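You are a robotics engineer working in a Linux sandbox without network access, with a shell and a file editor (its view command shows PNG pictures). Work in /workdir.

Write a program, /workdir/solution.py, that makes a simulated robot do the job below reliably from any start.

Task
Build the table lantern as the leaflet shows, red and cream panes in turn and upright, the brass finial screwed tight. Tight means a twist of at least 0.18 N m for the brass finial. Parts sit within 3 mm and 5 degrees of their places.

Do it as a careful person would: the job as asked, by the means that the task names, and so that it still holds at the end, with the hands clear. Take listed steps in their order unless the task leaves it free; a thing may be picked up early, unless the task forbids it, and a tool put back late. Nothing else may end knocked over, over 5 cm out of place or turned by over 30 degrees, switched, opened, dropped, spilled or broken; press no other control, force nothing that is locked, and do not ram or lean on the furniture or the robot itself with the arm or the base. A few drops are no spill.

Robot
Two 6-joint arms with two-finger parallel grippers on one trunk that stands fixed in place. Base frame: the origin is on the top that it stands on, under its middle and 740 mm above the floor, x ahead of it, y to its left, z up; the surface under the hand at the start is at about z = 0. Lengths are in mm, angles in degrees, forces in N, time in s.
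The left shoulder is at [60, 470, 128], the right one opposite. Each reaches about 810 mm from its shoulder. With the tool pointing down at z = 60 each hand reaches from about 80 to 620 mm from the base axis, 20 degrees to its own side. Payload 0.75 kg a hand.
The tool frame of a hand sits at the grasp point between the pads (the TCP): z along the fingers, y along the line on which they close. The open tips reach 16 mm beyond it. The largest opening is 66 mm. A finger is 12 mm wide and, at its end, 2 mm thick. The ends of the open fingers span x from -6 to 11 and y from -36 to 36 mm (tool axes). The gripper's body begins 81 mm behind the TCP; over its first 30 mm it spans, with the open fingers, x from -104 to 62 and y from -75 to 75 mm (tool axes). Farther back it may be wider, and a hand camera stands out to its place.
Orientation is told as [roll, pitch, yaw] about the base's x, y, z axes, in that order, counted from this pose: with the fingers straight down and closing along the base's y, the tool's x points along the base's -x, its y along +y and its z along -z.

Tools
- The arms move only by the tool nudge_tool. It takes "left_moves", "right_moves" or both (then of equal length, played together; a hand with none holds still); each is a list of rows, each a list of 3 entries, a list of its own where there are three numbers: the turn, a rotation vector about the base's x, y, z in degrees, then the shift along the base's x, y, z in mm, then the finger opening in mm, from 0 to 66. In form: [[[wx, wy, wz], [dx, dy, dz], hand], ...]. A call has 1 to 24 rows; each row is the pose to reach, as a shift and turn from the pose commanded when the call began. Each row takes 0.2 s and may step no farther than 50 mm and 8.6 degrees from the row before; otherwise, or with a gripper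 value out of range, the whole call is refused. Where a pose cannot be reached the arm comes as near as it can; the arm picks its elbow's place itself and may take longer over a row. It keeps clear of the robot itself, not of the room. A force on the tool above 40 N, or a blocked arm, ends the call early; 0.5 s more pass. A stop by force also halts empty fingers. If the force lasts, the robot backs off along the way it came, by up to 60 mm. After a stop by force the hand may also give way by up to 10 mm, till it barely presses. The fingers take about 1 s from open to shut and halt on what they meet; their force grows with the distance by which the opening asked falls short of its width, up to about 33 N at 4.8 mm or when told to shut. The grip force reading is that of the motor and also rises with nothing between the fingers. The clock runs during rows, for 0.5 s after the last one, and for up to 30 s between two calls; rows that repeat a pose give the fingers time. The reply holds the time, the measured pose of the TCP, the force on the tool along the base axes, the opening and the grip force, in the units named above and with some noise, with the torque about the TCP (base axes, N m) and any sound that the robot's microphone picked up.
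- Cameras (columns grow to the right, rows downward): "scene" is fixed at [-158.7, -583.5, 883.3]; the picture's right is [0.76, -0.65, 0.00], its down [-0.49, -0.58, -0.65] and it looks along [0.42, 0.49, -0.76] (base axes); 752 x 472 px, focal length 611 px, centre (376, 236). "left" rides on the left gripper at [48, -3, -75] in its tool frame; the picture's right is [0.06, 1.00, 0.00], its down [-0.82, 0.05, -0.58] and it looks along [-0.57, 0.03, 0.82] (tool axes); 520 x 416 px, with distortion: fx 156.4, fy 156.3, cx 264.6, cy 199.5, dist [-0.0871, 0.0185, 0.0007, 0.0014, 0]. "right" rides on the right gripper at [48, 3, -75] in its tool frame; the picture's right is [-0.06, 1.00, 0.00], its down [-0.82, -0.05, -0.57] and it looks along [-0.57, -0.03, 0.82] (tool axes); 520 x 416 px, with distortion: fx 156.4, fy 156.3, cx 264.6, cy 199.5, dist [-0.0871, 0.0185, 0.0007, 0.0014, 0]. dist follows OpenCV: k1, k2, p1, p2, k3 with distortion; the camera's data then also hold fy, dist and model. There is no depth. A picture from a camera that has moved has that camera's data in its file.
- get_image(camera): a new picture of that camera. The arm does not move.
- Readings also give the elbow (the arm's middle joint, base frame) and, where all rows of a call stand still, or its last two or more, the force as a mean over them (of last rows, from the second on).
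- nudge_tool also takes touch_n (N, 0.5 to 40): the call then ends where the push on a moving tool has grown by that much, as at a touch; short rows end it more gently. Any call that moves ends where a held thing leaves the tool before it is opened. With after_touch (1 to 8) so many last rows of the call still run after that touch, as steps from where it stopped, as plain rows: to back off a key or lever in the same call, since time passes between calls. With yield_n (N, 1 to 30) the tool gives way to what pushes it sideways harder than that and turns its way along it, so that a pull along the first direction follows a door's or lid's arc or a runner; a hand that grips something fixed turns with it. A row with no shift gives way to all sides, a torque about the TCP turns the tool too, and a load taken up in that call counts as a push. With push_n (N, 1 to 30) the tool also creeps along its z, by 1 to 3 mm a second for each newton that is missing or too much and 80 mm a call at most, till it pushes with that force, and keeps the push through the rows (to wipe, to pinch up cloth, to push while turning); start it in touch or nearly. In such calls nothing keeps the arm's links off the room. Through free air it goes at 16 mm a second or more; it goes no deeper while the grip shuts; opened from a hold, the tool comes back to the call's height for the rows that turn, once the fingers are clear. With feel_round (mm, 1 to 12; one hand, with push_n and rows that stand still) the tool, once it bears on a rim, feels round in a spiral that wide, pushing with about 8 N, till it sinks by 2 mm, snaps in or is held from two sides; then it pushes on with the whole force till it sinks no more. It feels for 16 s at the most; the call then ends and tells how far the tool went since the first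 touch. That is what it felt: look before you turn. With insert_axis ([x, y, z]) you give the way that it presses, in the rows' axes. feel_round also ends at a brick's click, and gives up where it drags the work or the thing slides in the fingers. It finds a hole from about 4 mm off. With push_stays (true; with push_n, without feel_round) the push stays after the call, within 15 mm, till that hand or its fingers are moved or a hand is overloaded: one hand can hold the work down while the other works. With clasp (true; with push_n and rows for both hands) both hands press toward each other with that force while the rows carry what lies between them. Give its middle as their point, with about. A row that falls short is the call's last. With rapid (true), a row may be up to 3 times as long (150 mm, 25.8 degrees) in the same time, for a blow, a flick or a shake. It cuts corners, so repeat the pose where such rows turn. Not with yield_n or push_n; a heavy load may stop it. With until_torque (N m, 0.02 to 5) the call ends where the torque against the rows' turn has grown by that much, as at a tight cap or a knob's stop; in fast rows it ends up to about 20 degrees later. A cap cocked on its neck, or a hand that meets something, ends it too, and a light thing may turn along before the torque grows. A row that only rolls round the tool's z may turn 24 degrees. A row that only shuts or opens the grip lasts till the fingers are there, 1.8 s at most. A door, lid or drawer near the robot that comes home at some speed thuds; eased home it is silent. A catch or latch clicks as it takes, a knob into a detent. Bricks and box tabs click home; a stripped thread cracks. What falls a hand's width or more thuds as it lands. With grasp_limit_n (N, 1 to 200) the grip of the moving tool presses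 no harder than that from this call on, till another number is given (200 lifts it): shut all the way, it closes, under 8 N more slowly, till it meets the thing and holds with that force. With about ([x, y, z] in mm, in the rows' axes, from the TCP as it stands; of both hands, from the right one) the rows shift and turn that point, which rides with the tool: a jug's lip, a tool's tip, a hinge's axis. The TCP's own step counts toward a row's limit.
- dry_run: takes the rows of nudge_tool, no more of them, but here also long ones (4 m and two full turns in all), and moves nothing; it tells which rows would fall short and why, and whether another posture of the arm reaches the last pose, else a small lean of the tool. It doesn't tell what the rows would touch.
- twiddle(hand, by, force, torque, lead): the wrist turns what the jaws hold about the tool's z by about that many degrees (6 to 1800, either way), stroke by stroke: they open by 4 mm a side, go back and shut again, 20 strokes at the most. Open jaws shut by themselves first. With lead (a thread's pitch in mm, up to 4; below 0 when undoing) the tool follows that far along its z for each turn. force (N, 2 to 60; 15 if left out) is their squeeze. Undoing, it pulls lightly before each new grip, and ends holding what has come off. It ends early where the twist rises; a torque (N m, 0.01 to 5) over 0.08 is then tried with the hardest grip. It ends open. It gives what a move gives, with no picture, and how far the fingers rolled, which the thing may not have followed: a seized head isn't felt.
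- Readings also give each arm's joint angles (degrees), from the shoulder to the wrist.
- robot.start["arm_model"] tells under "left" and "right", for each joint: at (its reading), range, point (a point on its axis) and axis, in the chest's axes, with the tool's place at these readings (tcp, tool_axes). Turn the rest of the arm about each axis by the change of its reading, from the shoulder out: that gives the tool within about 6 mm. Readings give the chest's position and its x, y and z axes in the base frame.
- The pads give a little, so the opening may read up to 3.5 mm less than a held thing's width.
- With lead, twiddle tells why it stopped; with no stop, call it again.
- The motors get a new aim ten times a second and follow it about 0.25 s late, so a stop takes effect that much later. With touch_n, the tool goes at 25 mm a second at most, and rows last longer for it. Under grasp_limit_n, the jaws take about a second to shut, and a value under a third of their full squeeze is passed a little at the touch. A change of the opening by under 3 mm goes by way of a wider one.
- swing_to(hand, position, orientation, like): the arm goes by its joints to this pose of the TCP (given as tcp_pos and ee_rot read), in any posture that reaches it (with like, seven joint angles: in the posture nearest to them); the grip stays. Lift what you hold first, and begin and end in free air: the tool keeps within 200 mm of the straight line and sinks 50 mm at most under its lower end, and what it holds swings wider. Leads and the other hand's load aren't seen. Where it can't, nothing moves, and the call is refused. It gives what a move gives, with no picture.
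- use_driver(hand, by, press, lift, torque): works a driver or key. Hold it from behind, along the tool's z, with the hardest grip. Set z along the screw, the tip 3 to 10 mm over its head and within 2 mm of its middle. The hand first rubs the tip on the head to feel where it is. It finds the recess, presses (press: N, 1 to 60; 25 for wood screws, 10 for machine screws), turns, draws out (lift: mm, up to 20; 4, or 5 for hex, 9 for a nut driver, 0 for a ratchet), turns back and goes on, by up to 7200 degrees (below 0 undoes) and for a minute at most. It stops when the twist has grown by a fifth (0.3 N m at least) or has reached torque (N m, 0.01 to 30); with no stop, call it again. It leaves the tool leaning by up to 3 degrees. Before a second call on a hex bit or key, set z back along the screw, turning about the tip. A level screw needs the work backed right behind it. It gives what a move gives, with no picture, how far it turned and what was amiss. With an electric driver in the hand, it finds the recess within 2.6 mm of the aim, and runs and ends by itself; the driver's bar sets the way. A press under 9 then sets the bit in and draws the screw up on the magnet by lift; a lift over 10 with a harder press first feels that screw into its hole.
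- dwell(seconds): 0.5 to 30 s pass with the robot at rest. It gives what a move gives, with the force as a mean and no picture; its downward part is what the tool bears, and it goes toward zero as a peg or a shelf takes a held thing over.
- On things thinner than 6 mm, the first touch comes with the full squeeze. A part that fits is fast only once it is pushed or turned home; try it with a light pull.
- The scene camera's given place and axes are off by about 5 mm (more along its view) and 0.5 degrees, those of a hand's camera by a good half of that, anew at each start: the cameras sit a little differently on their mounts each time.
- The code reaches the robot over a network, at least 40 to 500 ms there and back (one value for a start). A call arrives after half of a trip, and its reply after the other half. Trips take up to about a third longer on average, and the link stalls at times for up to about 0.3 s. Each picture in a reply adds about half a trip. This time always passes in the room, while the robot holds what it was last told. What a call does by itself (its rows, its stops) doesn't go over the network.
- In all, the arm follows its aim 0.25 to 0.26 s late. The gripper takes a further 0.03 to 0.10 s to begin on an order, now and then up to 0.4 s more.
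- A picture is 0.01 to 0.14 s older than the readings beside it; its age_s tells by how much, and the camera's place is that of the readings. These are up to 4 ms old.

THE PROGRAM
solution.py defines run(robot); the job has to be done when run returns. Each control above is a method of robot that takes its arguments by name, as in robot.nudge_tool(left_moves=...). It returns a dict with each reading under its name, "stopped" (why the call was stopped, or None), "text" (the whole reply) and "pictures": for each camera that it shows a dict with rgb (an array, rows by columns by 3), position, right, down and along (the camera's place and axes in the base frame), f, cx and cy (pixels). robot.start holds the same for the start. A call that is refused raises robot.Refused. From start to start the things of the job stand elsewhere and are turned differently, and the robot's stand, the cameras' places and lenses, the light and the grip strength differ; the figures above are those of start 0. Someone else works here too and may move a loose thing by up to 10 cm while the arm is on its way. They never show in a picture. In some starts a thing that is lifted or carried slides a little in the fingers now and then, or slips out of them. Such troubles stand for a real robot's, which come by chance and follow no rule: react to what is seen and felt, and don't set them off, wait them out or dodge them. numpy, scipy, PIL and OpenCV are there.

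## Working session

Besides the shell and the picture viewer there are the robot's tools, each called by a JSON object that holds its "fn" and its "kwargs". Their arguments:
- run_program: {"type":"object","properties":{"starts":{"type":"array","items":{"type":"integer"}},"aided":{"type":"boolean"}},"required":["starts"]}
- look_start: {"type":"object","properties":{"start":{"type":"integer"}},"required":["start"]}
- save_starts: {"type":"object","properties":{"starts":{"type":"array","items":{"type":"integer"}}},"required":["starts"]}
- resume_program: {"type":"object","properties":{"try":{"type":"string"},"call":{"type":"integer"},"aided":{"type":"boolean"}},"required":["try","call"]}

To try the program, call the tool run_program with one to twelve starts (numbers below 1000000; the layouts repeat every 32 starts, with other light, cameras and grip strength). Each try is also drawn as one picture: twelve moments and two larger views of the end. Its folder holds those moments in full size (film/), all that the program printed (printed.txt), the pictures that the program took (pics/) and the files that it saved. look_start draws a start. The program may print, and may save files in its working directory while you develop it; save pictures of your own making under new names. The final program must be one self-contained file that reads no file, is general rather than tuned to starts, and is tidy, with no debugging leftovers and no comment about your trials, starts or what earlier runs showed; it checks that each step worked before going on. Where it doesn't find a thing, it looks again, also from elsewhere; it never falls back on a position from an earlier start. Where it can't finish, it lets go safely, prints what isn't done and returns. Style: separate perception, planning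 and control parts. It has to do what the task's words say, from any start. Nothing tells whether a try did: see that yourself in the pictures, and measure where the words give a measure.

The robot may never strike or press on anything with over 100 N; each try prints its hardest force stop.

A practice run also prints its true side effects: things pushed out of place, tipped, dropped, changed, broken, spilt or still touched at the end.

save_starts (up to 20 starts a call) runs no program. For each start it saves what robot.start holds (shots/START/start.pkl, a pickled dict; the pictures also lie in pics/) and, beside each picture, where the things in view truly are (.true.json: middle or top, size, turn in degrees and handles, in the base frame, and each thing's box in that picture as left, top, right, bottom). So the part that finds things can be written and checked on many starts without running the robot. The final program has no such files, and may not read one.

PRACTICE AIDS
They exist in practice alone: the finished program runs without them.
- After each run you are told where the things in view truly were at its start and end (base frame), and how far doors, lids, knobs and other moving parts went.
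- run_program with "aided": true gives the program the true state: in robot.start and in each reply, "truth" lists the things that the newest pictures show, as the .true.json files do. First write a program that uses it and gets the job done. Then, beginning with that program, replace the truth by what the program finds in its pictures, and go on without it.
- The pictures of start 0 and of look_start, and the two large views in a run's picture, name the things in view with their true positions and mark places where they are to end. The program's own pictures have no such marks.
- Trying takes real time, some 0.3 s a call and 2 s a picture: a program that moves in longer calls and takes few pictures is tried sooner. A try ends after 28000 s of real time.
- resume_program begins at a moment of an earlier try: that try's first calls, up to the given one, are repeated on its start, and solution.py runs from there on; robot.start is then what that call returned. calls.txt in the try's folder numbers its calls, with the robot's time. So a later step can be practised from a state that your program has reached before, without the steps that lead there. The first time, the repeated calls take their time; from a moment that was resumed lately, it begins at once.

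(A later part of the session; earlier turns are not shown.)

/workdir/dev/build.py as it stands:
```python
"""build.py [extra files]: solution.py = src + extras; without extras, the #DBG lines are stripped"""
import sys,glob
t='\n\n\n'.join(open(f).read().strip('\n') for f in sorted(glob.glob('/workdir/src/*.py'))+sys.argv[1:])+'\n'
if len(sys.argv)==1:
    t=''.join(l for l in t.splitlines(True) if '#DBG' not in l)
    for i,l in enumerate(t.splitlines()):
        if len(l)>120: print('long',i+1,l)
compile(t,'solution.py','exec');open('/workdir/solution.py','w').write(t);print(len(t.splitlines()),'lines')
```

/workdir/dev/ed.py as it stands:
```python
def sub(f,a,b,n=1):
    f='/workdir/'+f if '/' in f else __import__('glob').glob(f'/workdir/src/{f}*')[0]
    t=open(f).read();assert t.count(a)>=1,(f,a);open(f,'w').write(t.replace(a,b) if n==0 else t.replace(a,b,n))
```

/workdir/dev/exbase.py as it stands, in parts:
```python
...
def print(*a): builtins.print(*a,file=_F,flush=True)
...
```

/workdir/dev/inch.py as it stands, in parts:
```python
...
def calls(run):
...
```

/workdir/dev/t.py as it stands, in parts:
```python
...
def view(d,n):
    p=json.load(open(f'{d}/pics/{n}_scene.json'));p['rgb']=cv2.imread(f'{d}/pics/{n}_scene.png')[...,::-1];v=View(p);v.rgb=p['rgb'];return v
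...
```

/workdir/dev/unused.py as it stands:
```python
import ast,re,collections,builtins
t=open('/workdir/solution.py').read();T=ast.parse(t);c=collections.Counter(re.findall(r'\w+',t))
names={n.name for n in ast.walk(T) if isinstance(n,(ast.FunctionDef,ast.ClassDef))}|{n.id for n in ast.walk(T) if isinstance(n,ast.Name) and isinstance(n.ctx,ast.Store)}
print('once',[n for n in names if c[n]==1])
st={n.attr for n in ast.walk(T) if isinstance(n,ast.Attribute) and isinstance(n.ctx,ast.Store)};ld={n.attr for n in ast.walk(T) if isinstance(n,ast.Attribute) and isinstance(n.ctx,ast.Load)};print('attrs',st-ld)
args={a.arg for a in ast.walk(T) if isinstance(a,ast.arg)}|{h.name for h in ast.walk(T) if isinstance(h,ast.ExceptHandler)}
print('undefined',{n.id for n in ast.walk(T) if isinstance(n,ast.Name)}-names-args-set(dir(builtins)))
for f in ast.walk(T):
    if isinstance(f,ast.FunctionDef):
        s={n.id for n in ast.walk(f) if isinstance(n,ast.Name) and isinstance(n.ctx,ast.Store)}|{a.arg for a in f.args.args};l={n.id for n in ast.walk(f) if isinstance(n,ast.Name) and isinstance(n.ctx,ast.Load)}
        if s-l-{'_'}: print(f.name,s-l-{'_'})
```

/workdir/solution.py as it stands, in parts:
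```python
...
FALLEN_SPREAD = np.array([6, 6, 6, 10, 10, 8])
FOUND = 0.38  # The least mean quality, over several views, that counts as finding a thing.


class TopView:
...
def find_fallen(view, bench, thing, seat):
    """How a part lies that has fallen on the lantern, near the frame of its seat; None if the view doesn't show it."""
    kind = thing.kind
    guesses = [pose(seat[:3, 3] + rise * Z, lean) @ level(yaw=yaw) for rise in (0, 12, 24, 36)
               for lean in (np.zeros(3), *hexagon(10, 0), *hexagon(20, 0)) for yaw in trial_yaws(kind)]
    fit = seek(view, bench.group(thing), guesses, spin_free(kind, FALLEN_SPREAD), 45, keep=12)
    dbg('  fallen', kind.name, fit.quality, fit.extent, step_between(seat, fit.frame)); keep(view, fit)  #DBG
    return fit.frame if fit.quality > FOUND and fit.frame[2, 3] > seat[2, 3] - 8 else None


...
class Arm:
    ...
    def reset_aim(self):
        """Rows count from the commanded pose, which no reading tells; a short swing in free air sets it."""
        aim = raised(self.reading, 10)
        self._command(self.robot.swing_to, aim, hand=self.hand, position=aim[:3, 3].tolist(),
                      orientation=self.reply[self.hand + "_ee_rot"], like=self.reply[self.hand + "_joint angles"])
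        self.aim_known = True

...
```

{"fn": "run_program", "kwargs": {"starts": [207,182,300,301], "aided": true}}

```text
start 207: the program ran to its end; ended at 1874 s after 941 calls; force stops 0; side effects: none; picture: runs/032_start207/film.png
truly, at the start (base frame, mm): battery candle middle [337.0, 218.0, 28.0], turned 153.0 degrees; amber shade middle [42.0, -223.0, 33.0], turned -41.0 degrees; lantern post middle [77.0, 292.0, 63.0], turned 122.0 degrees; red pane middle [151.0, -176.0, 58.0], turned -91.0 degrees; lantern post middle [101.0, 253.0, 63.0], turned 122.0 degrees; cream pane middle [150.0, -246.0, 58.0], turned -91.0 degrees; lantern post middle [125.0, 215.0, 63.0], turned 122.0 degrees; red pane middle [203.0, -178.0, 58.0], turned -91.0 degrees; lantern post middle [119.0, 318.0, 63.0], turned 122.0 degrees; cream pane middle [202.0, -248.0, 58.0], turned -91.0 degrees; lantern post middle [143.0, 280.0, 63.0], turned 122.0 degrees; red pane middle [255.0, -179.0, 58.0], turned -91.0 degrees; lantern post middle [167.0, 242.0, 63.0], turned 122.0 degrees; cream pane middle [254.0, -249.0, 58.0], turned -91.0 degrees; crown frame middle [297.0, 340.0, 29.0], turned -179.0 degrees; green roof middle [375.0, -140.0, 21.0], turned -90.0 degrees
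truly, at the end (base frame, mm): lantern post middle [257.0, -6.0, 67.0], turned 163.0 degrees; lantern post middle [118.0, -22.0, 67.0], turned 131.0 degrees; red pane middle [241.0, -38.0, 62.0], turned -113.0 degrees; lantern post middle [229.0, -70.0, 67.0], turned 120.0 degrees; cream pane middle [194.0, -72.0, 62.0], turned -173.0 degrees; lantern post middle [160.0, -79.0, 67.0], turned 93.0 degrees; red pane middle [139.0, -51.0, 62.0], turned -53.0 degrees; green roof middle [187.0, -14.0, 141.0], turned -174.0 degrees; brass finial middle [187.0, -14.0, 181.0], turned 141.0 degrees; post rack middle [121.0, 269.0, 10.0], turned -58.0 degrees; pane rack middle [202.0, -213.0, 10.0], turned -91.0 degrees
TEST DROP shade [-2.  1.]
TEST DROP crown frame [-6. -1.]
TEST DROP roof [0. 0.]
TEST DROP roof [-1. 16.]
The lantern is built.

start 182: the program ran to its end; ended at 1503 s after 823 calls; force stops 0; side effects: none; picture: runs/032_start182/film.png
truly, at the start (base frame, mm): battery candle middle [93.0, 174.0, 28.0], turned -47.0 degrees; amber shade middle [420.0, 82.0, 33.0], turned -87.0 degrees; lantern post middle [237.0, 419.0, 63.0], turned 71.0 degrees; red pane middle [94.0, -190.0, 58.0], turned -87.0 degrees; lantern post middle [222.0, 376.0, 63.0], turned 71.0 degrees; cream pane middle [98.0, -260.0, 58.0], turned -87.0 degrees; lantern post middle [208.0, 334.0, 63.0], turned 71.0 degrees; red pane middle [146.0, -187.0, 58.0], turned -87.0 degrees; lantern post middle [284.0, 403.0, 63.0], turned 71.0 degrees; cream pane middle [150.0, -257.0, 58.0], turned -87.0 degrees; lantern post middle [270.0, 360.0, 63.0], turned 71.0 degrees; red pane middle [198.0, -185.0, 58.0], turned -87.0 degrees; lantern post middle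 [255.0, 317.0, 63.0], turned 71.0 degrees; cream pane middle [202.0, -255.0, 58.0], turned -87.0 degrees; crown frame middle [447.0, 289.0, 29.0], turned -85.0 degrees; green roof middle [407.0, -187.0, 21.0], turned -85.0 degrees
truly, at the end (base frame, mm): lantern post middle [250.0, -75.0, 67.0], turned 2.0 degrees; lantern post middle [274.0, -9.0, 67.0], turned 119.0 degrees; cream pane middle [262.0, -42.0, 62.0], turned -110.0 degrees; red pane middle [215.0, -80.0, 62.0], turned -170.0 degrees; lantern post middle [180.0, -86.0, 67.0], turned 6.0 degrees; cream pane middle [158.0, -60.0, 62.0], turned -51.0 degrees; lantern post middle [136.0, -33.0, 67.0], turned 53.0 degrees; red pane middle [148.0, 0.0, 62.0], turned -110.0 degrees; green roof middle [205.0, -21.0, 141.0], turned -50.0 degrees; brass finial middle [205.0, -21.0, 181.0], turned 87.0 degrees; post rack middle [244.0, 369.0, 10.0], turned -109.0 degrees; pane rack middle [149.0, -223.0, 10.0], turned -87.0 degrees
TEST DROP crown frame [-8. -4.]
TEST DROP roof [0. 2.]
TEST DROP roof [-6. 13.]
The lantern is built.

start 300: the program ran to its end; ended at 1448 s after 824 calls; force stops 0; side effects: none; picture: runs/032_start300/film.png
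truly, at the start (base frame, mm): battery candle middle [285.0, -16.0, 28.0], turned -66.0 degrees; amber shade middle [221.0, 290.0, 33.0], turned 11.0 degrees; lantern post middle [198.0, 476.0, 63.0], turned 73.0 degrees; red pane middle [183.0, -112.0, 58.0], turned -93.0 degrees; lantern post middle [185.0, 433.0, 63.0], turned 73.0 degrees; cream pane middle [180.0, -182.0, 58.0], turned -93.0 degrees; lantern post middle [172.0, 390.0, 63.0], turned 73.0 degrees; red pane middle [235.0, -115.0, 58.0], turned -93.0 degrees; lantern post middle [246.0, 461.0, 63.0], turned 73.0 degrees; cream pane middle [232.0, -185.0, 58.0], turned -93.0 degrees; lantern post middle [233.0, 418.0, 63.0], turned 73.0 degrees; red pane middle [287.0, -117.0, 58.0], turned -93.0 degrees; lantern post middle [220.0, 375.0, 63.0], turned 73.0 degrees; cream pane middle [284.0, -187.0, 58.0], turned -93.0 degrees; crown frame middle [457.0, 380.0, 29.0], turned -138.0 degrees; green roof middle [471.0, -108.0, 21.0], turned -89.0 degrees
truly, at the end (base frame, mm): lantern post middle [225.0, -36.0, 67.0], turned 18.0 degrees; lantern post middle [147.0, 57.0, 67.0], turned 37.0 degrees; red pane middle [252.0, -13.0, 62.0], turned -139.0 degrees; lantern post middle [278.0, 9.0, 67.0], turned 8.0 degrees; lantern post middle [159.0, -12.0, 67.0], turned -35.0 degrees; red pane middle [153.0, 22.0, 62.0], turned -80.0 degrees; cream pane middle [192.0, -24.0, 62.0], turned -20.0 degrees; green roof middle [212.0, 33.0, 141.0], turned -80.0 degrees; brass finial middle [212.0, 33.0, 181.0], turned 75.0 degrees; post rack middle [205.0, 427.0, 10.0], turned -107.0 degrees; pane rack middle [233.0, -149.0, 10.0], turned -93.0 degrees
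TEST DROP crown frame [ 9. -1.]
TEST DROP roof [1. 3.]
TEST DROP roof [-15.   3.]
The lantern is built.

start 301: the program ran to its end; ended at 1456 s after 832 calls; force stops 0; side effects: none; picture: runs/032_start301/film.png
truly, at the start (base frame, mm): battery candle middle [374.0, 88.0, 28.0], turned 93.0 degrees; amber shade middle [108.0, -305.0, 33.0], turned -40.0 degrees; lantern post middle [189.0, 371.0, 63.0], turned 87.0 degrees; red pane middle [113.0, -100.0, 58.0], turned -94.0 degrees; lantern post middle [187.0, 326.0, 63.0], turned 87.0 degrees; cream pane middle [108.0, -170.0, 58.0], turned -94.0 degrees; lantern post middle [184.0, 281.0, 63.0], turned 87.0 degrees; red pane middle [165.0, -104.0, 58.0], turned -94.0 degrees; lantern post middle [239.0, 369.0, 63.0], turned 87.0 degrees; cream pane middle [160.0, -174.0, 58.0], turned -94.0 degrees; lantern post middle [236.0, 324.0, 63.0], turned 87.0 degrees; red pane middle [217.0, -108.0, 58.0], turned -94.0 degrees; lantern post middle [234.0, 279.0, 63.0], turned 87.0 degrees; cream pane middle [211.0, -178.0, 58.0], turned -94.0 degrees; crown frame middle [435.0, 358.0, 29.0], turned -106.0 degrees; green roof middle [424.0, -179.0, 21.0], turned -91.0 degrees
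truly, at the end (base frame, mm): lantern post middle [234.0, -28.0, 67.0], turned 51.0 degrees; red pane middle [259.0, -5.0, 62.0], turned -141.0 degrees; lantern post middle [288.0, 16.0, 67.0], turned 44.0 degrees; green roof middle [223.0, 41.0, 141.0], turned -141.0 degrees; brass finial middle [222.0, 41.0, 181.0], turned 154.0 degrees; post rack middle [210.0, 327.0, 10.0], turned -94.0 degrees; pane rack middle [162.0, -141.0, 10.0], turned -95.0 degrees
TEST DROP crown frame [0. 9.]
TEST DROP roof [ 4. -1.]
TEST DROP roof [ -3. -12.]
The lantern is built.
```

```bash
cd /workdir; for d in runs/032_*; do echo $d; grep -A1 "FOUND FALLEN" $d/out.txt | grep TRUE | cut -c1-150; grep "TEST DROP\|TROUBLE\|fallen\|FOUND\|STOPPED\|Error" $d/out.txt | grep -v "left the" | cut -c1-130; done
```

```text
runs/032_start182
#497 t895   TRUE [197.0, -26.0, 153.0] [124.0, 182.0] tilt 0 yaw -171.0 mine [203.81 -25.95 153.52] 9.2
#591 t1076   TRUE [205.0, -20.0, 141.0] [120.0, 163.0] tilt 0 yaw -50.0 mine [210.54 -20.54 141.38] 9.09
#646 t1185   TRUE [205.0, -21.0, 141.0] [120.0, 163.0] tilt 0 yaw -50.0 mine [211.26 -21.18 141.42] 9.17
#479 t862 TEST DROP crown frame [-7.79 -3.85  0.  ]
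#497 t895   fallen crown frame 0.71 188.44 [ -0.84   0.58 -61.02  -6.35  -5.27  10.72]
#497 t895 FOUND FALLEN crown frame 0.91
#570 t1031 TEST DROP roof [0.38 1.97 0.  ]
#591 t1076   fallen roof 0.7 200.0 [  0.09  -0.16 -60.41  -0.66   0.64  -0.01]
#591 t1076 FOUND FALLEN roof 0.11
#625 t1138 TEST DROP roof [-5.88 12.72  0.  ]
#646 t1185   fallen roof 0.71 200.0 [  0.02  -0.28 -60.56   0.55  -0.48   0.25]
#646 t1185 FOUND FALLEN roof 0.23
#791 t1455 STOPPED stopped in row 3 (left hand): the torque grew by the amount asked; the commanded pose is now the measured one
runs/032_start207
#174 t392   TRUE [188.0, -13.0, 57.0] [24.0, 90.0] tilt 0 yaw -30.0 mine [196.69  -5.99  56.92] 0.0
#606 t1206   TRUE [182.0, -14.0, 153.0] [124.0, 182.0] tilt 0 yaw 127.0 mine [190.58  -7.32 153.58] 5.89
#702 t1401   TRUE [188.0, -15.0, 141.0] [120.0, 163.0] tilt 0 yaw -113.0 mine [196.74  -7.71 141.96] 5.65
#759 t1519   TRUE [192.0, -7.0, 165.0] [108.0, 222.0] tilt 18 yaw -113.0 mine [200.77  -0.65 166.13] 3.71
#136 t305 TROUBLE the shade is not where it was
#145 t324 FOUND AGAIN shade [  58.76 -120.56]
#154 t346 TEST DROP shade [-1.91  0.61  0.  ]
#174 t392   fallen shade 0.84 93.91 [ -0.26  -0.27 -69.66  -5.24   2.71  -0.38]
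#174 t392 FOUND FALLEN shade 0.14
#589 t1170 TEST DROP crown frame [-5.88 -0.82  0.  ]
#606 t1206   fallen crown frame 0.7 177.99 [ -0.6   -0.51 -63.84 -11.41   0.57   9.87]
#606 t1206 FOUND FALLEN crown frame 0.91
#682 t1356 TEST DROP roof [0.09 0.16 0.  ]
#702 t1401   fallen roof 0.74 202.0 [  0.11  -0.08 -60.46   0.56  -0.54   0.34]
#702 t1401 FOUND FALLEN roof 0.16
#739 t1475 TEST DROP roof [-1.07 16.32  0.  ]
#759 t1519   fallen roof 0.7 195.0 [-18.07   4.04 -60.61   0.2    2.3   25.65]
#759 t1519 FOUND FALLEN roof 17.62
#912 t1826 STOPPED stopped in row 6 (left hand): the torque grew by the amount asked; the commanded pose is now the measured one
runs/032_start300
#513 t883   TRUE [221.0, 31.0, 153.0] [124.0, 182.0] tilt 0 yaw 161.0 mine [220.07  30.88 153.78] 40.35
#600 t1044   TRUE [213.0, 33.0, 141.0] [120.0, 163.0] tilt 0 yaw -79.0 mine [211.58  32.51 142.11] 40.53
#658 t1159   TRUE [213.0, 33.0, 141.0] [120.0, 163.0] tilt 0 yaw -20.0 mine [211.47  32.36 142.15] 39.89
#492 t842 TEST DROP crown frame [ 8.55 -1.02  0.  ]
#513 t883   fallen crown frame 0.7 188.7 [ -0.43   0.51 -59.85   8.73  -1.9    9.47]
#513 t883 FOUND FALLEN crown frame 0.95
#576 t992 TEST DROP roof [1.25 2.96 0.  ]
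#600 t1044   fallen roof 0.7 208.0 [ -0.17  -0.18 -60.26   1.07  -0.75   0.63]
#600 t1044 FOUND FALLEN roof 0.19
#634 t1108 TEST DROP roof [-15.02   2.75   0.  ]
#658 t1159   fallen roof 0.71 208.0 [ -0.26   0.06 -61.07   0.88  -0.9    0.85]
#658 t1159 FOUND FALLEN roof 0.36
#797 t1409 STOPPED stopped in row 5 (left hand): the torque grew by the amount asked; the commanded pose is now the measured one
runs/032_start301
#498 t858   TRUE [222.0, 49.0, 153.0] [124.0, 182.0] tilt 0 yaw 159.0 mine [229.27  48.26 152.92] 39.61
#591 t1024   TRUE [223.0, 41.0, 141.0] [120.0, 163.0] tilt 0 yaw -21.0 mine [229.97  40.57 141.56] 39.29
#653 t1145   TRUE [222.0, 41.0, 141.0] [120.0, 163.0] tilt 0 yaw -81.0 mine [229.7   40.86 141.43] 39.57
#477 t816 TEST DROP crown frame [0.46 8.62 0.  ]
#498 t858   fallen crown frame 0.75 189.96 [ 0.57  1.07 -0.19 -0.62  7.95  9.43]
#498 t858 FOUND FALLEN crown frame 0.93
#567 t972 TEST DROP roof [ 4.35 -1.43  0.  ]
#591 t1024   fallen roof 0.71 207.0 [-0.23 -0.31  0.06  0.61 -0.67  0.54]
#591 t1024 FOUND FALLEN roof 0.35
#629 t1094 TEST DROP roof [ -3.28 -11.96   0.  ]
#653 t1145   fallen roof 0.73 209.0 [-0.2  -0.21  0.12 -0.04 -0.5   0.48]
#653 t1145 FOUND FALLEN roof 0.24
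#804 t1416 STOPPED stopped in row 7 (left hand): the torque grew by the amount asked; the commanded pose is now the measured one
```

```bash
cd /workdir; cat > dev/e.py <<'E'
from ed import *
sub('48_', '''that counts as finding a thing.
''', '''that counts as finding a thing.
CERTAIN = 0.55  # The same for a single view.
''')
sub('48_', 'if fit.quality > FOUND and fit.frame', 'if fit.quality > CERTAIN and fit.frame')
E
cd dev; python e.py; cd ..; python dev/build.py; python dev/unused.py 2>&1 | tail -5; grep -c "dbg\|DBG\|open(" solution.py; cp solution.py dev/clean_033.py
```

```text
2034 lines
once ['__len__']
attrs set()
undefined {'cv2', 'contextlib', 'functools', 'np', 'itertools', 'dataclass'}
_refit_held {'self'}
rise {'self'}
0
```

{"fn": "run_program", "kwargs": {"starts": [302,303,304,305,306,307,308,309,310,311]}}

```text
start 302: the program ran to its end; ended at 1189 s after 632 calls; force stops 0; side effects: none; picture: runs/033_start302/film.png
truly, at the start (base frame, mm): battery candle middle [143.0, 126.0, 28.0], turned -19.0 degrees; amber shade middle [516.0, 113.0, 33.0], turned -157.0 degrees; lantern post middle [210.0, 489.0, 63.0], turned 67.0 degrees; red pane middle [204.0, -72.0, 58.0], turned -112.0 degrees; lantern post middle [192.0, 448.0, 63.0], turned 67.0 degrees; cream pane middle [177.0, -137.0, 58.0], turned -112.0 degrees; lantern post middle [174.0, 406.0, 63.0], turned 67.0 degrees; red pane middle [252.0, -92.0, 58.0], turned -112.0 degrees; lantern post middle [256.0, 469.0, 63.0], turned 67.0 degrees; cream pane middle [225.0, -157.0, 58.0], turned -112.0 degrees; lantern post middle [238.0, 428.0, 63.0], turned 67.0 degrees; red pane middle [300.0, -112.0, 58.0], turned -112.0 degrees; lantern post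 middle [220.0, 386.0, 63.0], turned 67.0 degrees; cream pane middle [273.0, -177.0, 58.0], turned -112.0 degrees; crown frame middle [482.0, 415.0, 29.0], turned 81.0 degrees; green roof middle [453.0, -218.0, 21.0], turned -104.0 degrees
truly, at the end (base frame, mm): lantern post middle [335.0, 68.0, 67.0], turned 43.0 degrees; lantern post middle [241.0, -9.0, 67.0], turned -40.0 degrees; red pane middle [325.0, 34.0, 62.0], turned -111.0 degrees; lantern post middle [310.0, 2.0, 67.0], turned -39.0 degrees; cream pane middle [209.0, 78.0, 62.0], turned -111.0 degrees; lantern post middle [197.0, 45.0, 67.0], turned -19.0 degrees; red pane middle [219.0, 18.0, 62.0], turned -51.0 degrees; cream pane middle [275.0, -3.0, 62.0], turned -171.0 degrees; green roof middle [266.0, 57.0, 141.0], turned -51.0 degrees; brass finial middle [266.0, 57.0, 181.0], turned 83.0 degrees; post rack middle [212.0, 439.0, 10.0], turned -114.0 degrees; pane rack middle [237.0, -123.0, 10.0], turned -113.0 degrees
The lantern is built.

start 303: the program ran to its end; ended at 1126 s after 641 calls; force stops 0; side effects: none; picture: runs/033_start303/film.png
truly, at the start (base frame, mm): battery candle middle [337.0, 218.0, 28.0], turned 153.0 degrees; amber shade middle [42.0, -223.0, 33.0], turned -41.0 degrees; lantern post middle [77.0, 292.0, 63.0], turned 122.0 degrees; red pane middle [151.0, -176.0, 58.0], turned -91.0 degrees; lantern post middle [101.0, 253.0, 63.0], turned 122.0 degrees; cream pane middle [150.0, -246.0, 58.0], turned -91.0 degrees; lantern post middle [125.0, 215.0, 63.0], turned 122.0 degrees; red pane middle [203.0, -178.0, 58.0], turned -91.0 degrees; lantern post middle [119.0, 318.0, 63.0], turned 122.0 degrees; cream pane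 middle [202.0, -248.0, 58.0], turned -91.0 degrees; lantern post middle [143.0, 280.0, 63.0], turned 122.0 degrees; red pane middle [255.0, -179.0, 58.0], turned -91.0 degrees; lantern post middle [167.0, 242.0, 63.0], turned 122.0 degrees; cream pane middle [254.0, -249.0, 58.0], turned -91.0 degrees; crown frame middle [297.0, 341.0, 29.0], turned -179.0 degrees; green roof middle [375.0, -140.0, 21.0], turned -90.0 degrees
truly, at the end (base frame, mm): lantern post middle [259.0, -4.0, 67.0], turned 169.0 degrees; lantern post middle [121.0, -27.0, 67.0], turned 146.0 degrees; cream pane middle [182.0, 42.0, 62.0], turned -171.0 degrees; lantern post middle [216.0, 50.0, 67.0], turned 124.0 degrees; red pane middle [199.0, -73.0, 62.0], turned -171.0 degrees; lantern post middle [235.0, -70.0, 67.0], turned 117.0 degrees; cream pane middle [245.0, -37.0, 62.0], turned -111.0 degrees; lantern post middle [165.0, -81.0, 67.0], turned 95.0 degrees; red pane middle [134.0, 6.0, 62.0], turned -111.0 degrees; lantern post middle [147.0, 39.0, 67.0], turned 96.0 degrees; green roof middle [191.0, -16.0, 141.0], turned -111.0 degrees; brass finial middle [191.0, -16.0, 181.0], turned 146.0 degrees; post rack middle [121.0, 269.0, 10.0], turned -58.0 degrees; pane rack middle [202.0, -213.0, 10.0], turned -91.0 degrees
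The lantern is built.

start 304: the program ran to its end; ended at 1136 s after 623 calls; force stops 0; side effects: none; picture: runs/033_start304/film.png
truly, at the start (base frame, mm): battery candle middle [108.0, 142.0, 28.0], turned -16.0 degrees; amber shade middle [396.0, 109.0, 33.0], turned -98.0 degrees; lantern post middle [233.0, 370.0, 63.0], turned 88.0 degrees; red pane middle [112.0, -183.0, 58.0], turned -91.0 degrees; lantern post middle [231.0, 326.0, 63.0], turned 88.0 degrees; cream pane middle [111.0, -253.0, 58.0], turned -91.0 degrees; lantern post middle [229.0, 281.0, 63.0], turned 88.0 degrees; red pane middle [164.0, -184.0, 58.0], turned -91.0 degrees; lantern post middle [283.0, 368.0, 63.0], turned 88.0 degrees; cream pane middle [163.0, -254.0, 58.0], turned -91.0 degrees; lantern post middle [281.0, 323.0, 63.0], turned 88.0 degrees; red pane middle [216.0, -185.0, 58.0], turned -91.0 degrees; lantern post middle [279.0, 278.0, 63.0], turned 88.0 degrees; cream pane middle [215.0, -255.0, 58.0], turned -91.0 degrees; crown frame middle [421.0, 336.0, 29.0], turned 75.0 degrees; green roof middle [389.0, -176.0, 21.0], turned -125.0 degrees
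truly, at the end (base frame, mm): lantern post middle [251.0, -75.0, 67.0], turned 39.0 degrees; red pane middle [216.0, -79.0, 62.0], turned -170.0 degrees; lantern post middle [275.0, -10.0, 67.0], turned 166.0 degrees; cream pane middle [263.0, -43.0, 62.0], turned -110.0 degrees; lantern post middle [162.0, 33.0, 67.0], turned 83.0 degrees; red pane middle [150.0, 0.0, 62.0], turned -110.0 degrees; lantern post middle [182.0, -87.0, 67.0], turned 5.0 degrees; cream pane middle [162.0, -58.0, 62.0], turned -50.0 degrees; lantern post middle [138.0, -33.0, 67.0], turned 32.0 degrees; crown frame middle [207.0, -21.0, 144.0], turned 9.0 degrees; green roof middle [206.0, -21.0, 141.0], turned -110.0 degrees; brass finial middle [206.0, -21.0, 181.0], turned -26.0 degrees; post rack middle [255.0, 325.0, 10.0], turned -92.0 degrees; pane rack middle [163.0, -220.0, 10.0], turned -91.0 degrees
The lantern is built.

start 305: the program ran to its end; ended at 1336 s after 701 calls; force stops 0; side effects: none; picture: runs/033_start305/film.png
truly, at the start (base frame, mm): battery candle middle [4.0, 288.0, 28.0], turned 94.0 degrees; amber shade middle [-66.0, -135.0, 33.0], turned 91.0 degrees; lantern post middle [117.0, 324.0, 63.0], turned 84.0 degrees; red pane middle [139.0, -192.0, 58.0], turned -87.0 degrees; lantern post middle [112.0, 280.0, 63.0], turned 84.0 degrees; cream pane middle [143.0, -262.0, 58.0], turned -87.0 degrees; lantern post middle [107.0, 235.0, 63.0], turned 84.0 degrees; red pane middle [191.0, -189.0, 58.0], turned -87.0 degrees; lantern post middle [167.0, 319.0, 63.0], turned 84.0 degrees; cream pane middle [195.0, -259.0, 58.0], turned -87.0 degrees; lantern post middle [162.0, 274.0, 63.0], turned 84.0 degrees;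 red pane middle [243.0, -186.0, 58.0], turned -87.0 degrees; lantern post middle [157.0, 229.0, 63.0], turned 84.0 degrees; cream pane middle [247.0, -256.0, 58.0], turned -87.0 degrees; crown frame middle [362.0, 227.0, 29.0], turned 15.0 degrees; green roof middle [380.0, -203.0, 21.0], turned -88.0 degrees
truly, at the end (base frame, mm): lantern post middle [259.0, -74.0, 67.0], turned 66.0 degrees; red pane middle [271.0, -41.0, 62.0], turned -110.0 degrees; lantern post middle [190.0, -87.0, 67.0], turned 104.0 degrees; cream pane middle [224.0, -78.0, 62.0], turned -170.0 degrees; lantern post middle [283.0, -8.0, 67.0], turned 162.0 degrees; green roof middle [213.0, -21.0, 141.0], turned -110.0 degrees; brass finial middle [214.0, -21.0, 181.0], turned -4.0 degrees; post rack middle [137.0, 277.0, 10.0], turned -96.0 degrees; pane rack middle [193.0, -224.0, 10.0], turned -87.0 degrees
The lantern is built.

start 306: the program ran to its end; ended at 1297 s after 626 calls; force stops 0; side effects: none; picture: runs/033_start306/film.png
truly, at the start (base frame, mm): battery candle middle [82.0, 217.0, 28.0], turned 155.0 degrees; amber shade middle [389.0, 44.0, 33.0], turned 67.0 degrees; lantern post middle [179.0, 425.0, 63.0], turned 98.0 degrees; red pane middle [112.0, -29.0, 58.0], turned -86.0 degrees; lantern post middle [185.0, 380.0, 63.0], turned 98.0 degrees; cream pane middle [118.0, -99.0, 58.0], turned -86.0 degrees; lantern post middle [192.0, 336.0, 63.0], turned 98.0 degrees; red pane middle [164.0, -25.0, 58.0], turned -86.0 degrees; lantern post middle [228.0, 432.0, 63.0], turned 98.0 degrees; cream pane middle [169.0, -95.0, 58.0], turned -86.0 degrees; lantern post middle [235.0, 388.0, 63.0], turned 98.0 degrees;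 red pane middle [216.0, -21.0, 58.0], turned -86.0 degrees; lantern post middle [241.0, 343.0, 63.0], turned 98.0 degrees; cream pane middle [221.0, -91.0, 58.0], turned -86.0 degrees; crown frame middle [436.0, 508.0, 29.0], turned -100.0 degrees; green roof middle [391.0, -172.0, 21.0], turned 77.0 degrees
truly, at the end (base frame, mm): lantern post middle [153.0, 54.0, 67.0], turned 50.0 degrees; red pane middle [131.0, 82.0, 62.0], turned -51.0 degrees; lantern post middle [222.0, 66.0, 67.0], turned 16.0 degrees; lantern post middle [109.0, 109.0, 67.0], turned 94.0 degrees; cream pane middle [187.0, 62.0, 62.0], turned -171.0 degrees; green roof middle [178.0, 120.0, 141.0], turned 129.0 degrees; brass finial middle [178.0, 120.0, 181.0], turned 152.0 degrees; post rack middle [209.0, 385.0, 10.0], turned -82.0 degrees; lantern base middle [178.0, 120.0, 16.0], turned -51.0 degrees; leaflet middle [648.0, 195.0, 133.0], turned -90.0 degrees
The lantern is built.

start 307: the program ran to its end; ended at 1193 s after 652 calls; force stops 0; side effects: none; picture: runs/033_start307/film.png
truly, at the start (base frame, mm): battery candle middle [29.0, 182.0, 28.0], turned -167.0 degrees; amber shade middle [71.0, -175.0, 33.0], turned -51.0 degrees; lantern post middle [170.0, 407.0, 63.0], turned 83.0 degrees; red pane middle [192.0, -155.0, 58.0], turned -91.0 degrees; lantern post middle [165.0, 363.0, 63.0], turned 83.0 degrees; cream pane middle [191.0, -225.0, 58.0], turned -91.0 degrees; lantern post middle [159.0, 318.0, 63.0], turned 83.0 degrees; red pane middle [244.0, -156.0, 58.0], turned -91.0 degrees; lantern post middle [220.0, 402.0, 63.0], turned 83.0 degrees; cream pane middle [243.0, -226.0, 58.0], turned -91.0 degrees; lantern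 post middle [214.0, 357.0, 63.0], turned 83.0 degrees; red pane middle [296.0, -157.0, 58.0], turned -91.0 degrees; lantern post middle [209.0, 312.0, 63.0], turned 83.0 degrees; cream pane middle [295.0, -227.0, 58.0], turned -91.0 degrees; crown frame middle [410.0, 423.0, 29.0], turned 104.0 degrees; green roof middle [439.0, -205.0, 21.0], turned -95.0 degrees
truly, at the end (base frame, mm): lantern post middle [248.0, -64.0, 67.0], turned 27.0 degrees; red pane middle [194.0, 51.0, 62.0], turned -171.0 degrees; lantern post middle [273.0, 2.0, 67.0], turned 117.0 degrees; lantern post middle [160.0, 46.0, 67.0], turned 96.0 degrees; lantern post middle [178.0, -74.0, 67.0], turned 5.0 degrees; cream pane middle [214.0, -70.0, 62.0], turned -171.0 degrees; lantern post middle [135.0, -19.0, 67.0], turned 51.0 degrees; red pane middle [260.0, -30.0, 62.0], turned -111.0 degrees; lantern post middle [229.0, 56.0, 67.0], turned 45.0 degrees; cream pane middle [147.0, 13.0, 62.0], turned -111.0 degrees; green roof middle [204.0, -9.0, 141.0], turned -111.0 degrees; brass finial middle [204.0, -9.0, 181.0], turned 134.0 degrees; post rack middle [187.0, 361.0, 10.0], turned -97.0 degrees; pane rack middle [244.0, -192.0, 10.0], turned -92.0 degrees
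The lantern is built.

start 308: the program ran to its end; ended at 1132 s after 618 calls; force stops 0; side effects: none; picture: runs/033_start308/film.png
truly, at the start (base frame, mm): battery candle middle [223.0, 392.0, 28.0], turned -102.0 degrees; amber shade middle [519.0, -32.0, 33.0], turned -55.0 degrees; lantern post middle [132.0, 288.0, 63.0], turned 74.0 degrees; red pane middle [184.0, -173.0, 58.0], turned -72.0 degrees; lantern post middle [120.0, 244.0, 63.0], turned 74.0 degrees; cream pane middle [206.0, -240.0, 58.0], turned -72.0 degrees; lantern post middle [107.0, 201.0, 63.0], turned 74.0 degrees; red pane middle [233.0, -157.0, 58.0], turned -72.0 degrees; cream pane middle [256.0, -223.0, 58.0], turned -72.0 degrees; red pane middle [283.0, -140.0, 58.0], turned -72.0 degrees; lantern post middle [155.0, 188.0, 63.0], turned 74.0 degrees; cream pane middle [305.0, -207.0, 58.0], turned -72.0 degrees; crown frame middle [397.0, 296.0, 29.0], turned -104.0 degrees; green roof middle [466.0, -202.0, 21.0], turned -99.0 degrees; brass finial middle [406.0, 145.0, 19.0], turned 147.0 degrees; lantern base middle [305.0, 20.0, 16.0], turned -90.0 degrees
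truly, at the end (base frame, mm): lantern post middle [258.0, -68.0, 67.0], turned 49.0 degrees; lantern post middle [189.0, -80.0, 67.0], turned 97.0 degrees; red pane middle [223.0, -74.0, 62.0], turned -170.0 degrees; lantern post middle [282.0, -3.0, 67.0], turned 25.0 degrees; cream pane middle [270.0, -36.0, 62.0], turned -110.0 degrees; cream pane middle [166.0, -53.0, 62.0], turned -50.0 degrees; green roof middle [213.0, -14.0, 141.0], turned -111.0 degrees; brass finial middle [213.0, -15.0, 181.0], turned 113.0 degrees; post rack middle [143.0, 240.0, 10.0], turned -107.0 degrees; pane rack middle [243.0, -191.0, 10.0], turned -72.0 degrees
The lantern is built.

start 309: the program ran to its end; ended at 1229 s after 694 calls; force stops 0; side effects: none; picture: runs/033_start309/film.png
truly, at the start (base frame, mm): battery candle middle [61.0, 120.0, 28.0], turned -94.0 degrees; amber shade middle [419.0, -25.0, 33.0], turned 136.0 degrees; lantern post middle [111.0, 325.0, 63.0], turned 115.0 degrees; red pane middle [94.0, -198.0, 58.0], turned -70.0 degrees; lantern post middle [130.0, 284.0, 63.0], turned 115.0 degrees; cream pane middle [118.0, -263.0, 58.0], turned -70.0 degrees; lantern post middle [149.0, 243.0, 63.0], turned 115.0 degrees; red pane middle [143.0, -180.0, 58.0], turned -70.0 degrees; lantern post middle [156.0, 346.0, 63.0], turned 115.0 degrees; cream pane middle [167.0, -246.0, 58.0], turned -70.0 degrees; lantern post middle [175.0, 305.0, 63.0], turned 115.0 degrees; red pane middle [191.0, -162.0, 58.0], turned -70.0 degrees; lantern post middle [194.0, 264.0, 63.0], turned 115.0 degrees; cream pane middle [216.0, -228.0, 58.0], turned -70.0 degrees; crown frame middle [371.0, 295.0, 29.0], turned -36.0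 degrees; green roof middle [401.0, -184.0, 21.0], turned -88.0 degrees
truly, at the end (base frame, mm): lantern post middle [266.0, 6.0, 67.0], turned 164.0 degrees; red pane middle [252.0, -26.0, 62.0], turned -110.0 degrees; lantern post middle [173.0, -72.0, 67.0], turned 84.0 degrees; cream pane middle [207.0, -66.0, 62.0], turned -170.0 degrees; lantern post middle [242.0, -60.0, 67.0], turned 87.0 degrees; red pane middle [150.0, -45.0, 62.0], turned -50.0 degrees; lantern post middle [128.0, -18.0, 67.0], turned 96.0 degrees; cream pane middle [140.0, 15.0, 62.0], turned -110.0 degrees; green roof middle [197.0, -6.0, 141.0], turned -50.0 degrees; brass finial middle [197.0, -6.0, 181.0], turned -39.0 degrees; post rack middle [151.0, 297.0, 10.0], turned -65.0 degrees; pane rack middle [155.0, -212.0, 10.0], turned -70.0 degrees
The lantern is built.

start 310: the program ran to its end; ended at 1184 s after 685 calls; force stops 0; side effects: none; picture: runs/033_start310/film.png
truly, at the start (base frame, mm): battery candle middle [93.0, 174.0, 28.0], turned -47.0 degrees; amber shade middle [420.0, 82.0, 33.0], turned -87.0 degrees; lantern post middle [237.0, 419.0, 63.0], turned 71.0 degrees; red pane middle [95.0, -190.0, 58.0], turned -87.0 degrees; lantern post middle [222.0, 376.0, 63.0], turned 71.0 degrees; cream pane middle [98.0, -260.0, 58.0], turned -87.0 degrees; lantern post middle [208.0, 334.0, 63.0], turned 71.0 degrees; red pane middle [146.0, -187.0, 58.0], turned -87.0 degrees; lantern post middle [284.0, 403.0, 63.0], turned 71.0 degrees; cream pane middle [150.0, -257.0, 58.0], turned -87.0 degrees; lantern post middle [270.0, 360.0, 63.0], turned 71.0 degrees; red pane middle [198.0, -185.0, 58.0], turned -87.0 degrees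; lantern post middle [255.0, 318.0, 63.0], turned 71.0 degrees; cream pane middle [202.0, -255.0, 58.0], turned -87.0 degrees; crown frame middle [447.0, 289.0, 29.0], turned -85.0 degrees; green roof middle [407.0, -187.0, 21.0], turned -85.0 degrees
truly, at the end (base frame, mm): lantern post middle [180.0, -85.0, 67.0], turned -1.0 degrees; lantern post middle [274.0, -8.0, 67.0], turned 127.0 degrees; cream pane middle [261.0, -41.0, 62.0], turned -111.0 degrees; lantern post middle [136.0, -31.0, 67.0], turned 65.0 degrees; red pane middle [215.0, -79.0, 62.0], turned -171.0 degrees; lantern post middle [249.0, -74.0, 67.0], turned 6.0 degrees; cream pane middle [158.0, -58.0, 62.0], turned -51.0 degrees; green roof middle [205.0, -20.0, 141.0], turned -52.0 degrees; brass finial middle [205.0, -20.0, 181.0], turned 85.0 degrees; post rack middle [246.0, 368.0, 10.0], turned -109.0 degrees; pane rack middle [148.0, -224.0, 10.0], turned -87.0 degrees
The lantern is built.

start 311: the program ran to its end; ended at 1214 s after 628 calls; force stops 0; side effects: none; picture: runs/033_start311/film.png
truly, at the start (base frame, mm): battery candle middle [169.0, 263.0, 28.0], turned 85.0 degrees; amber shade middle [303.0, -26.0, 33.0], turned 149.0 degrees; lantern post middle [185.0, 429.0, 63.0], turned 121.0 degrees; red pane middle [187.0, -195.0, 58.0], turned -64.0 degrees; lantern post middle [208.0, 390.0, 63.0], turned 121.0 degrees; cream pane middle [218.0, -258.0, 58.0], turned -64.0 degrees; lantern post middle [232.0, 352.0, 63.0], turned 121.0 degrees; red pane middle [234.0, -172.0, 58.0], turned -64.0 degrees; lantern post middle [228.0, 454.0, 63.0], turned 115.0 degrees; cream pane middle [265.0, -235.0, 58.0], turned -64.0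 degrees; lantern post middle [251.0, 416.0, 63.0], turned 121.0 degrees; red pane middle [281.0, -149.0, 58.0], turned -64.0 degrees; lantern post middle [275.0, 378.0, 63.0], turned 121.0 degrees; cream pane middle [312.0, -212.0, 58.0], turned -64.0 degrees; crown frame middle [445.0, 457.0, 29.0], turned 162.0 degrees; green roof middle [469.0, -101.0, 21.0], turned -85.0 degrees
truly, at the end (base frame, mm): lantern post middle [188.0, -80.0, 67.0], turned 66.0 degrees; red pane middle [165.0, -53.0, 62.0], turned -50.0 degrees; lantern post middle [256.0, -68.0, 67.0], turned 64.0 degrees; cream pane middle [222.0, -71.0, 62.0], turned -170.0 degrees; red pane middle [268.0, -35.0, 62.0], turned -110.0 degrees; lantern post middle [142.0, -26.0, 67.0], turned -2.0 degrees; lantern post middle [280.0, -2.0, 67.0], turned 85.0 degrees; green roof middle [211.0, -14.0, 141.0], turned -50.0 degrees; brass finial middle [211.0, -14.0, 181.0], turned -110.0 degrees; post rack middle [228.0, 404.0, 10.0], turned -59.0 degrees; pane rack middle [249.0, -204.0, 10.0], turned -64.0 degrees
The lantern is built.
```

```bash
cd /workdir; cmp solution.py dev/clean_033.py && cmp solution.py runs/033_start302/solution.py && echo same; python - <<'E'
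import cv2,glob,numpy as np,os
ims=[]
for d in sorted(glob.glob('runs/033_*')):
    im=cv2.imread(d+'/film.png')[600:,:637].astype(int);g=(im[...,1]-im[...,2]>25)&(im[...,1]>im[...,0]+3)
    g=cv2.blur(g.astype('f4'),(41,41));y,x=np.unravel_index(g.argmax(),g.shape)
    c=cv2.resize(cv2.getRectSubPix(im.astype('u1'),(170,170),(float(x),float(y)+12)),(280,280),interpolation=cv2.INTER_CUBIC);cv2.putText(c,d[-3:],(5,18),0,.6,(255,255,255),2);ims.append(c)
    L=[l.split() for l in open(d+'/calls.txt')]
    print(d[-3:],'swings at',[l[1] for l in L if l[3]=='swing_to'][2:],'scene pics',len(glob.glob(d+'/pics/*scene.png'))-1)
cv2.imwrite('v/a.png',np.vstack([np.hstack(ims[:5]),np.hstack(ims[5:])]))
E
```

```text
same
302 swings at ['1152.4'] scene pics 4
303 swings at ['1093.1'] scene pics 4
304 swings at ['1097.4'] scene pics 4
305 swings at ['1300.1'] scene pics 5
306 swings at ['1253.2'] scene pics 4
307 swings at ['132.2', '1146.0'] scene pics 4
308 swings at ['1102.2'] scene pics 4
309 swings at ['1190.9'] scene pics 4
310 swings at ['1147.1'] scene pics 5
311 swings at ['1179.5'] scene pics 4
```

View /workdir/v/a.png

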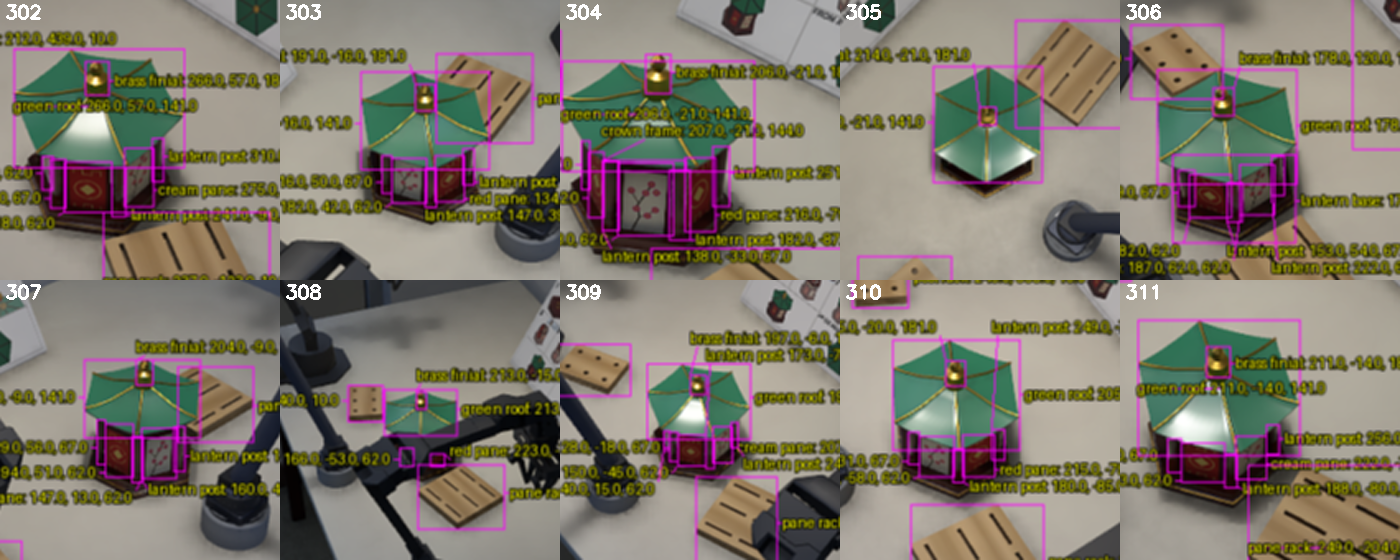

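```bash
cd /workdir; python - <<'E'
import cv2,glob,numpy as np,os
def row(s,names):
    ims=[]
    for f in names:
        im=cv2.imread(f)
        im=cv2.resize(im if 'scene' in f else im[30:330,35:495],(320,205),interpolation=cv2.INTER_AREA);cv2.putText(im,f'{s} '+os.path.basename(f)[:-4],(5,15),0,.5,(0,255,255),1);ims.append(im)
    return np.hstack(ims)
R=[row(s,sorted(glob.glob(f'runs/033_start{s}/pics/*scene.png'))[1:]) for s in (305,310)]
L=[l.split() for l in open('runs/033_start307/calls.txt')];k=sum(l[3]=='get_image' and float(l[1])<132 for l in L)
P=sorted(glob.glob('runs/033_start307/pics/*.png'))[3:];R.append(row(307,P[k-3:k+2]))
print([(l[1],l[3][0]) for l in L if 112<float(l[1])<140])
cv2.imwrite('v/a.png',np.vstack(R))
E
```

```text
[('116.8', 'n'), ('117.0', 'g'), ('119.8', 'n'), ('120.0', 'g'), ('122.1', 'n'), ('123.8', 'n'), ('126.4', 'n'), ('127.2', 'n'), ('128.9', 'n'), ('131.3', 'n'), ('132.2', 's'), ('136.9', 'n'), ('137.0', 'g')]
```

View /workdir/v/a.png

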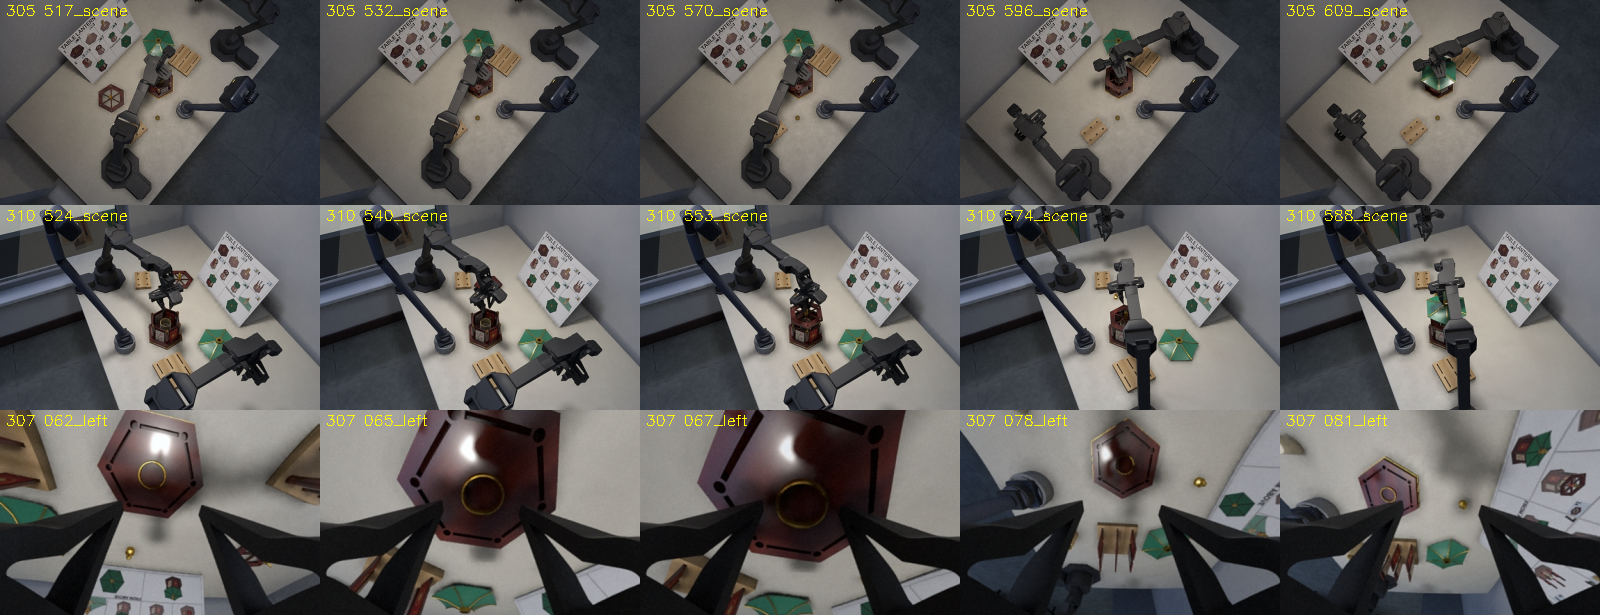

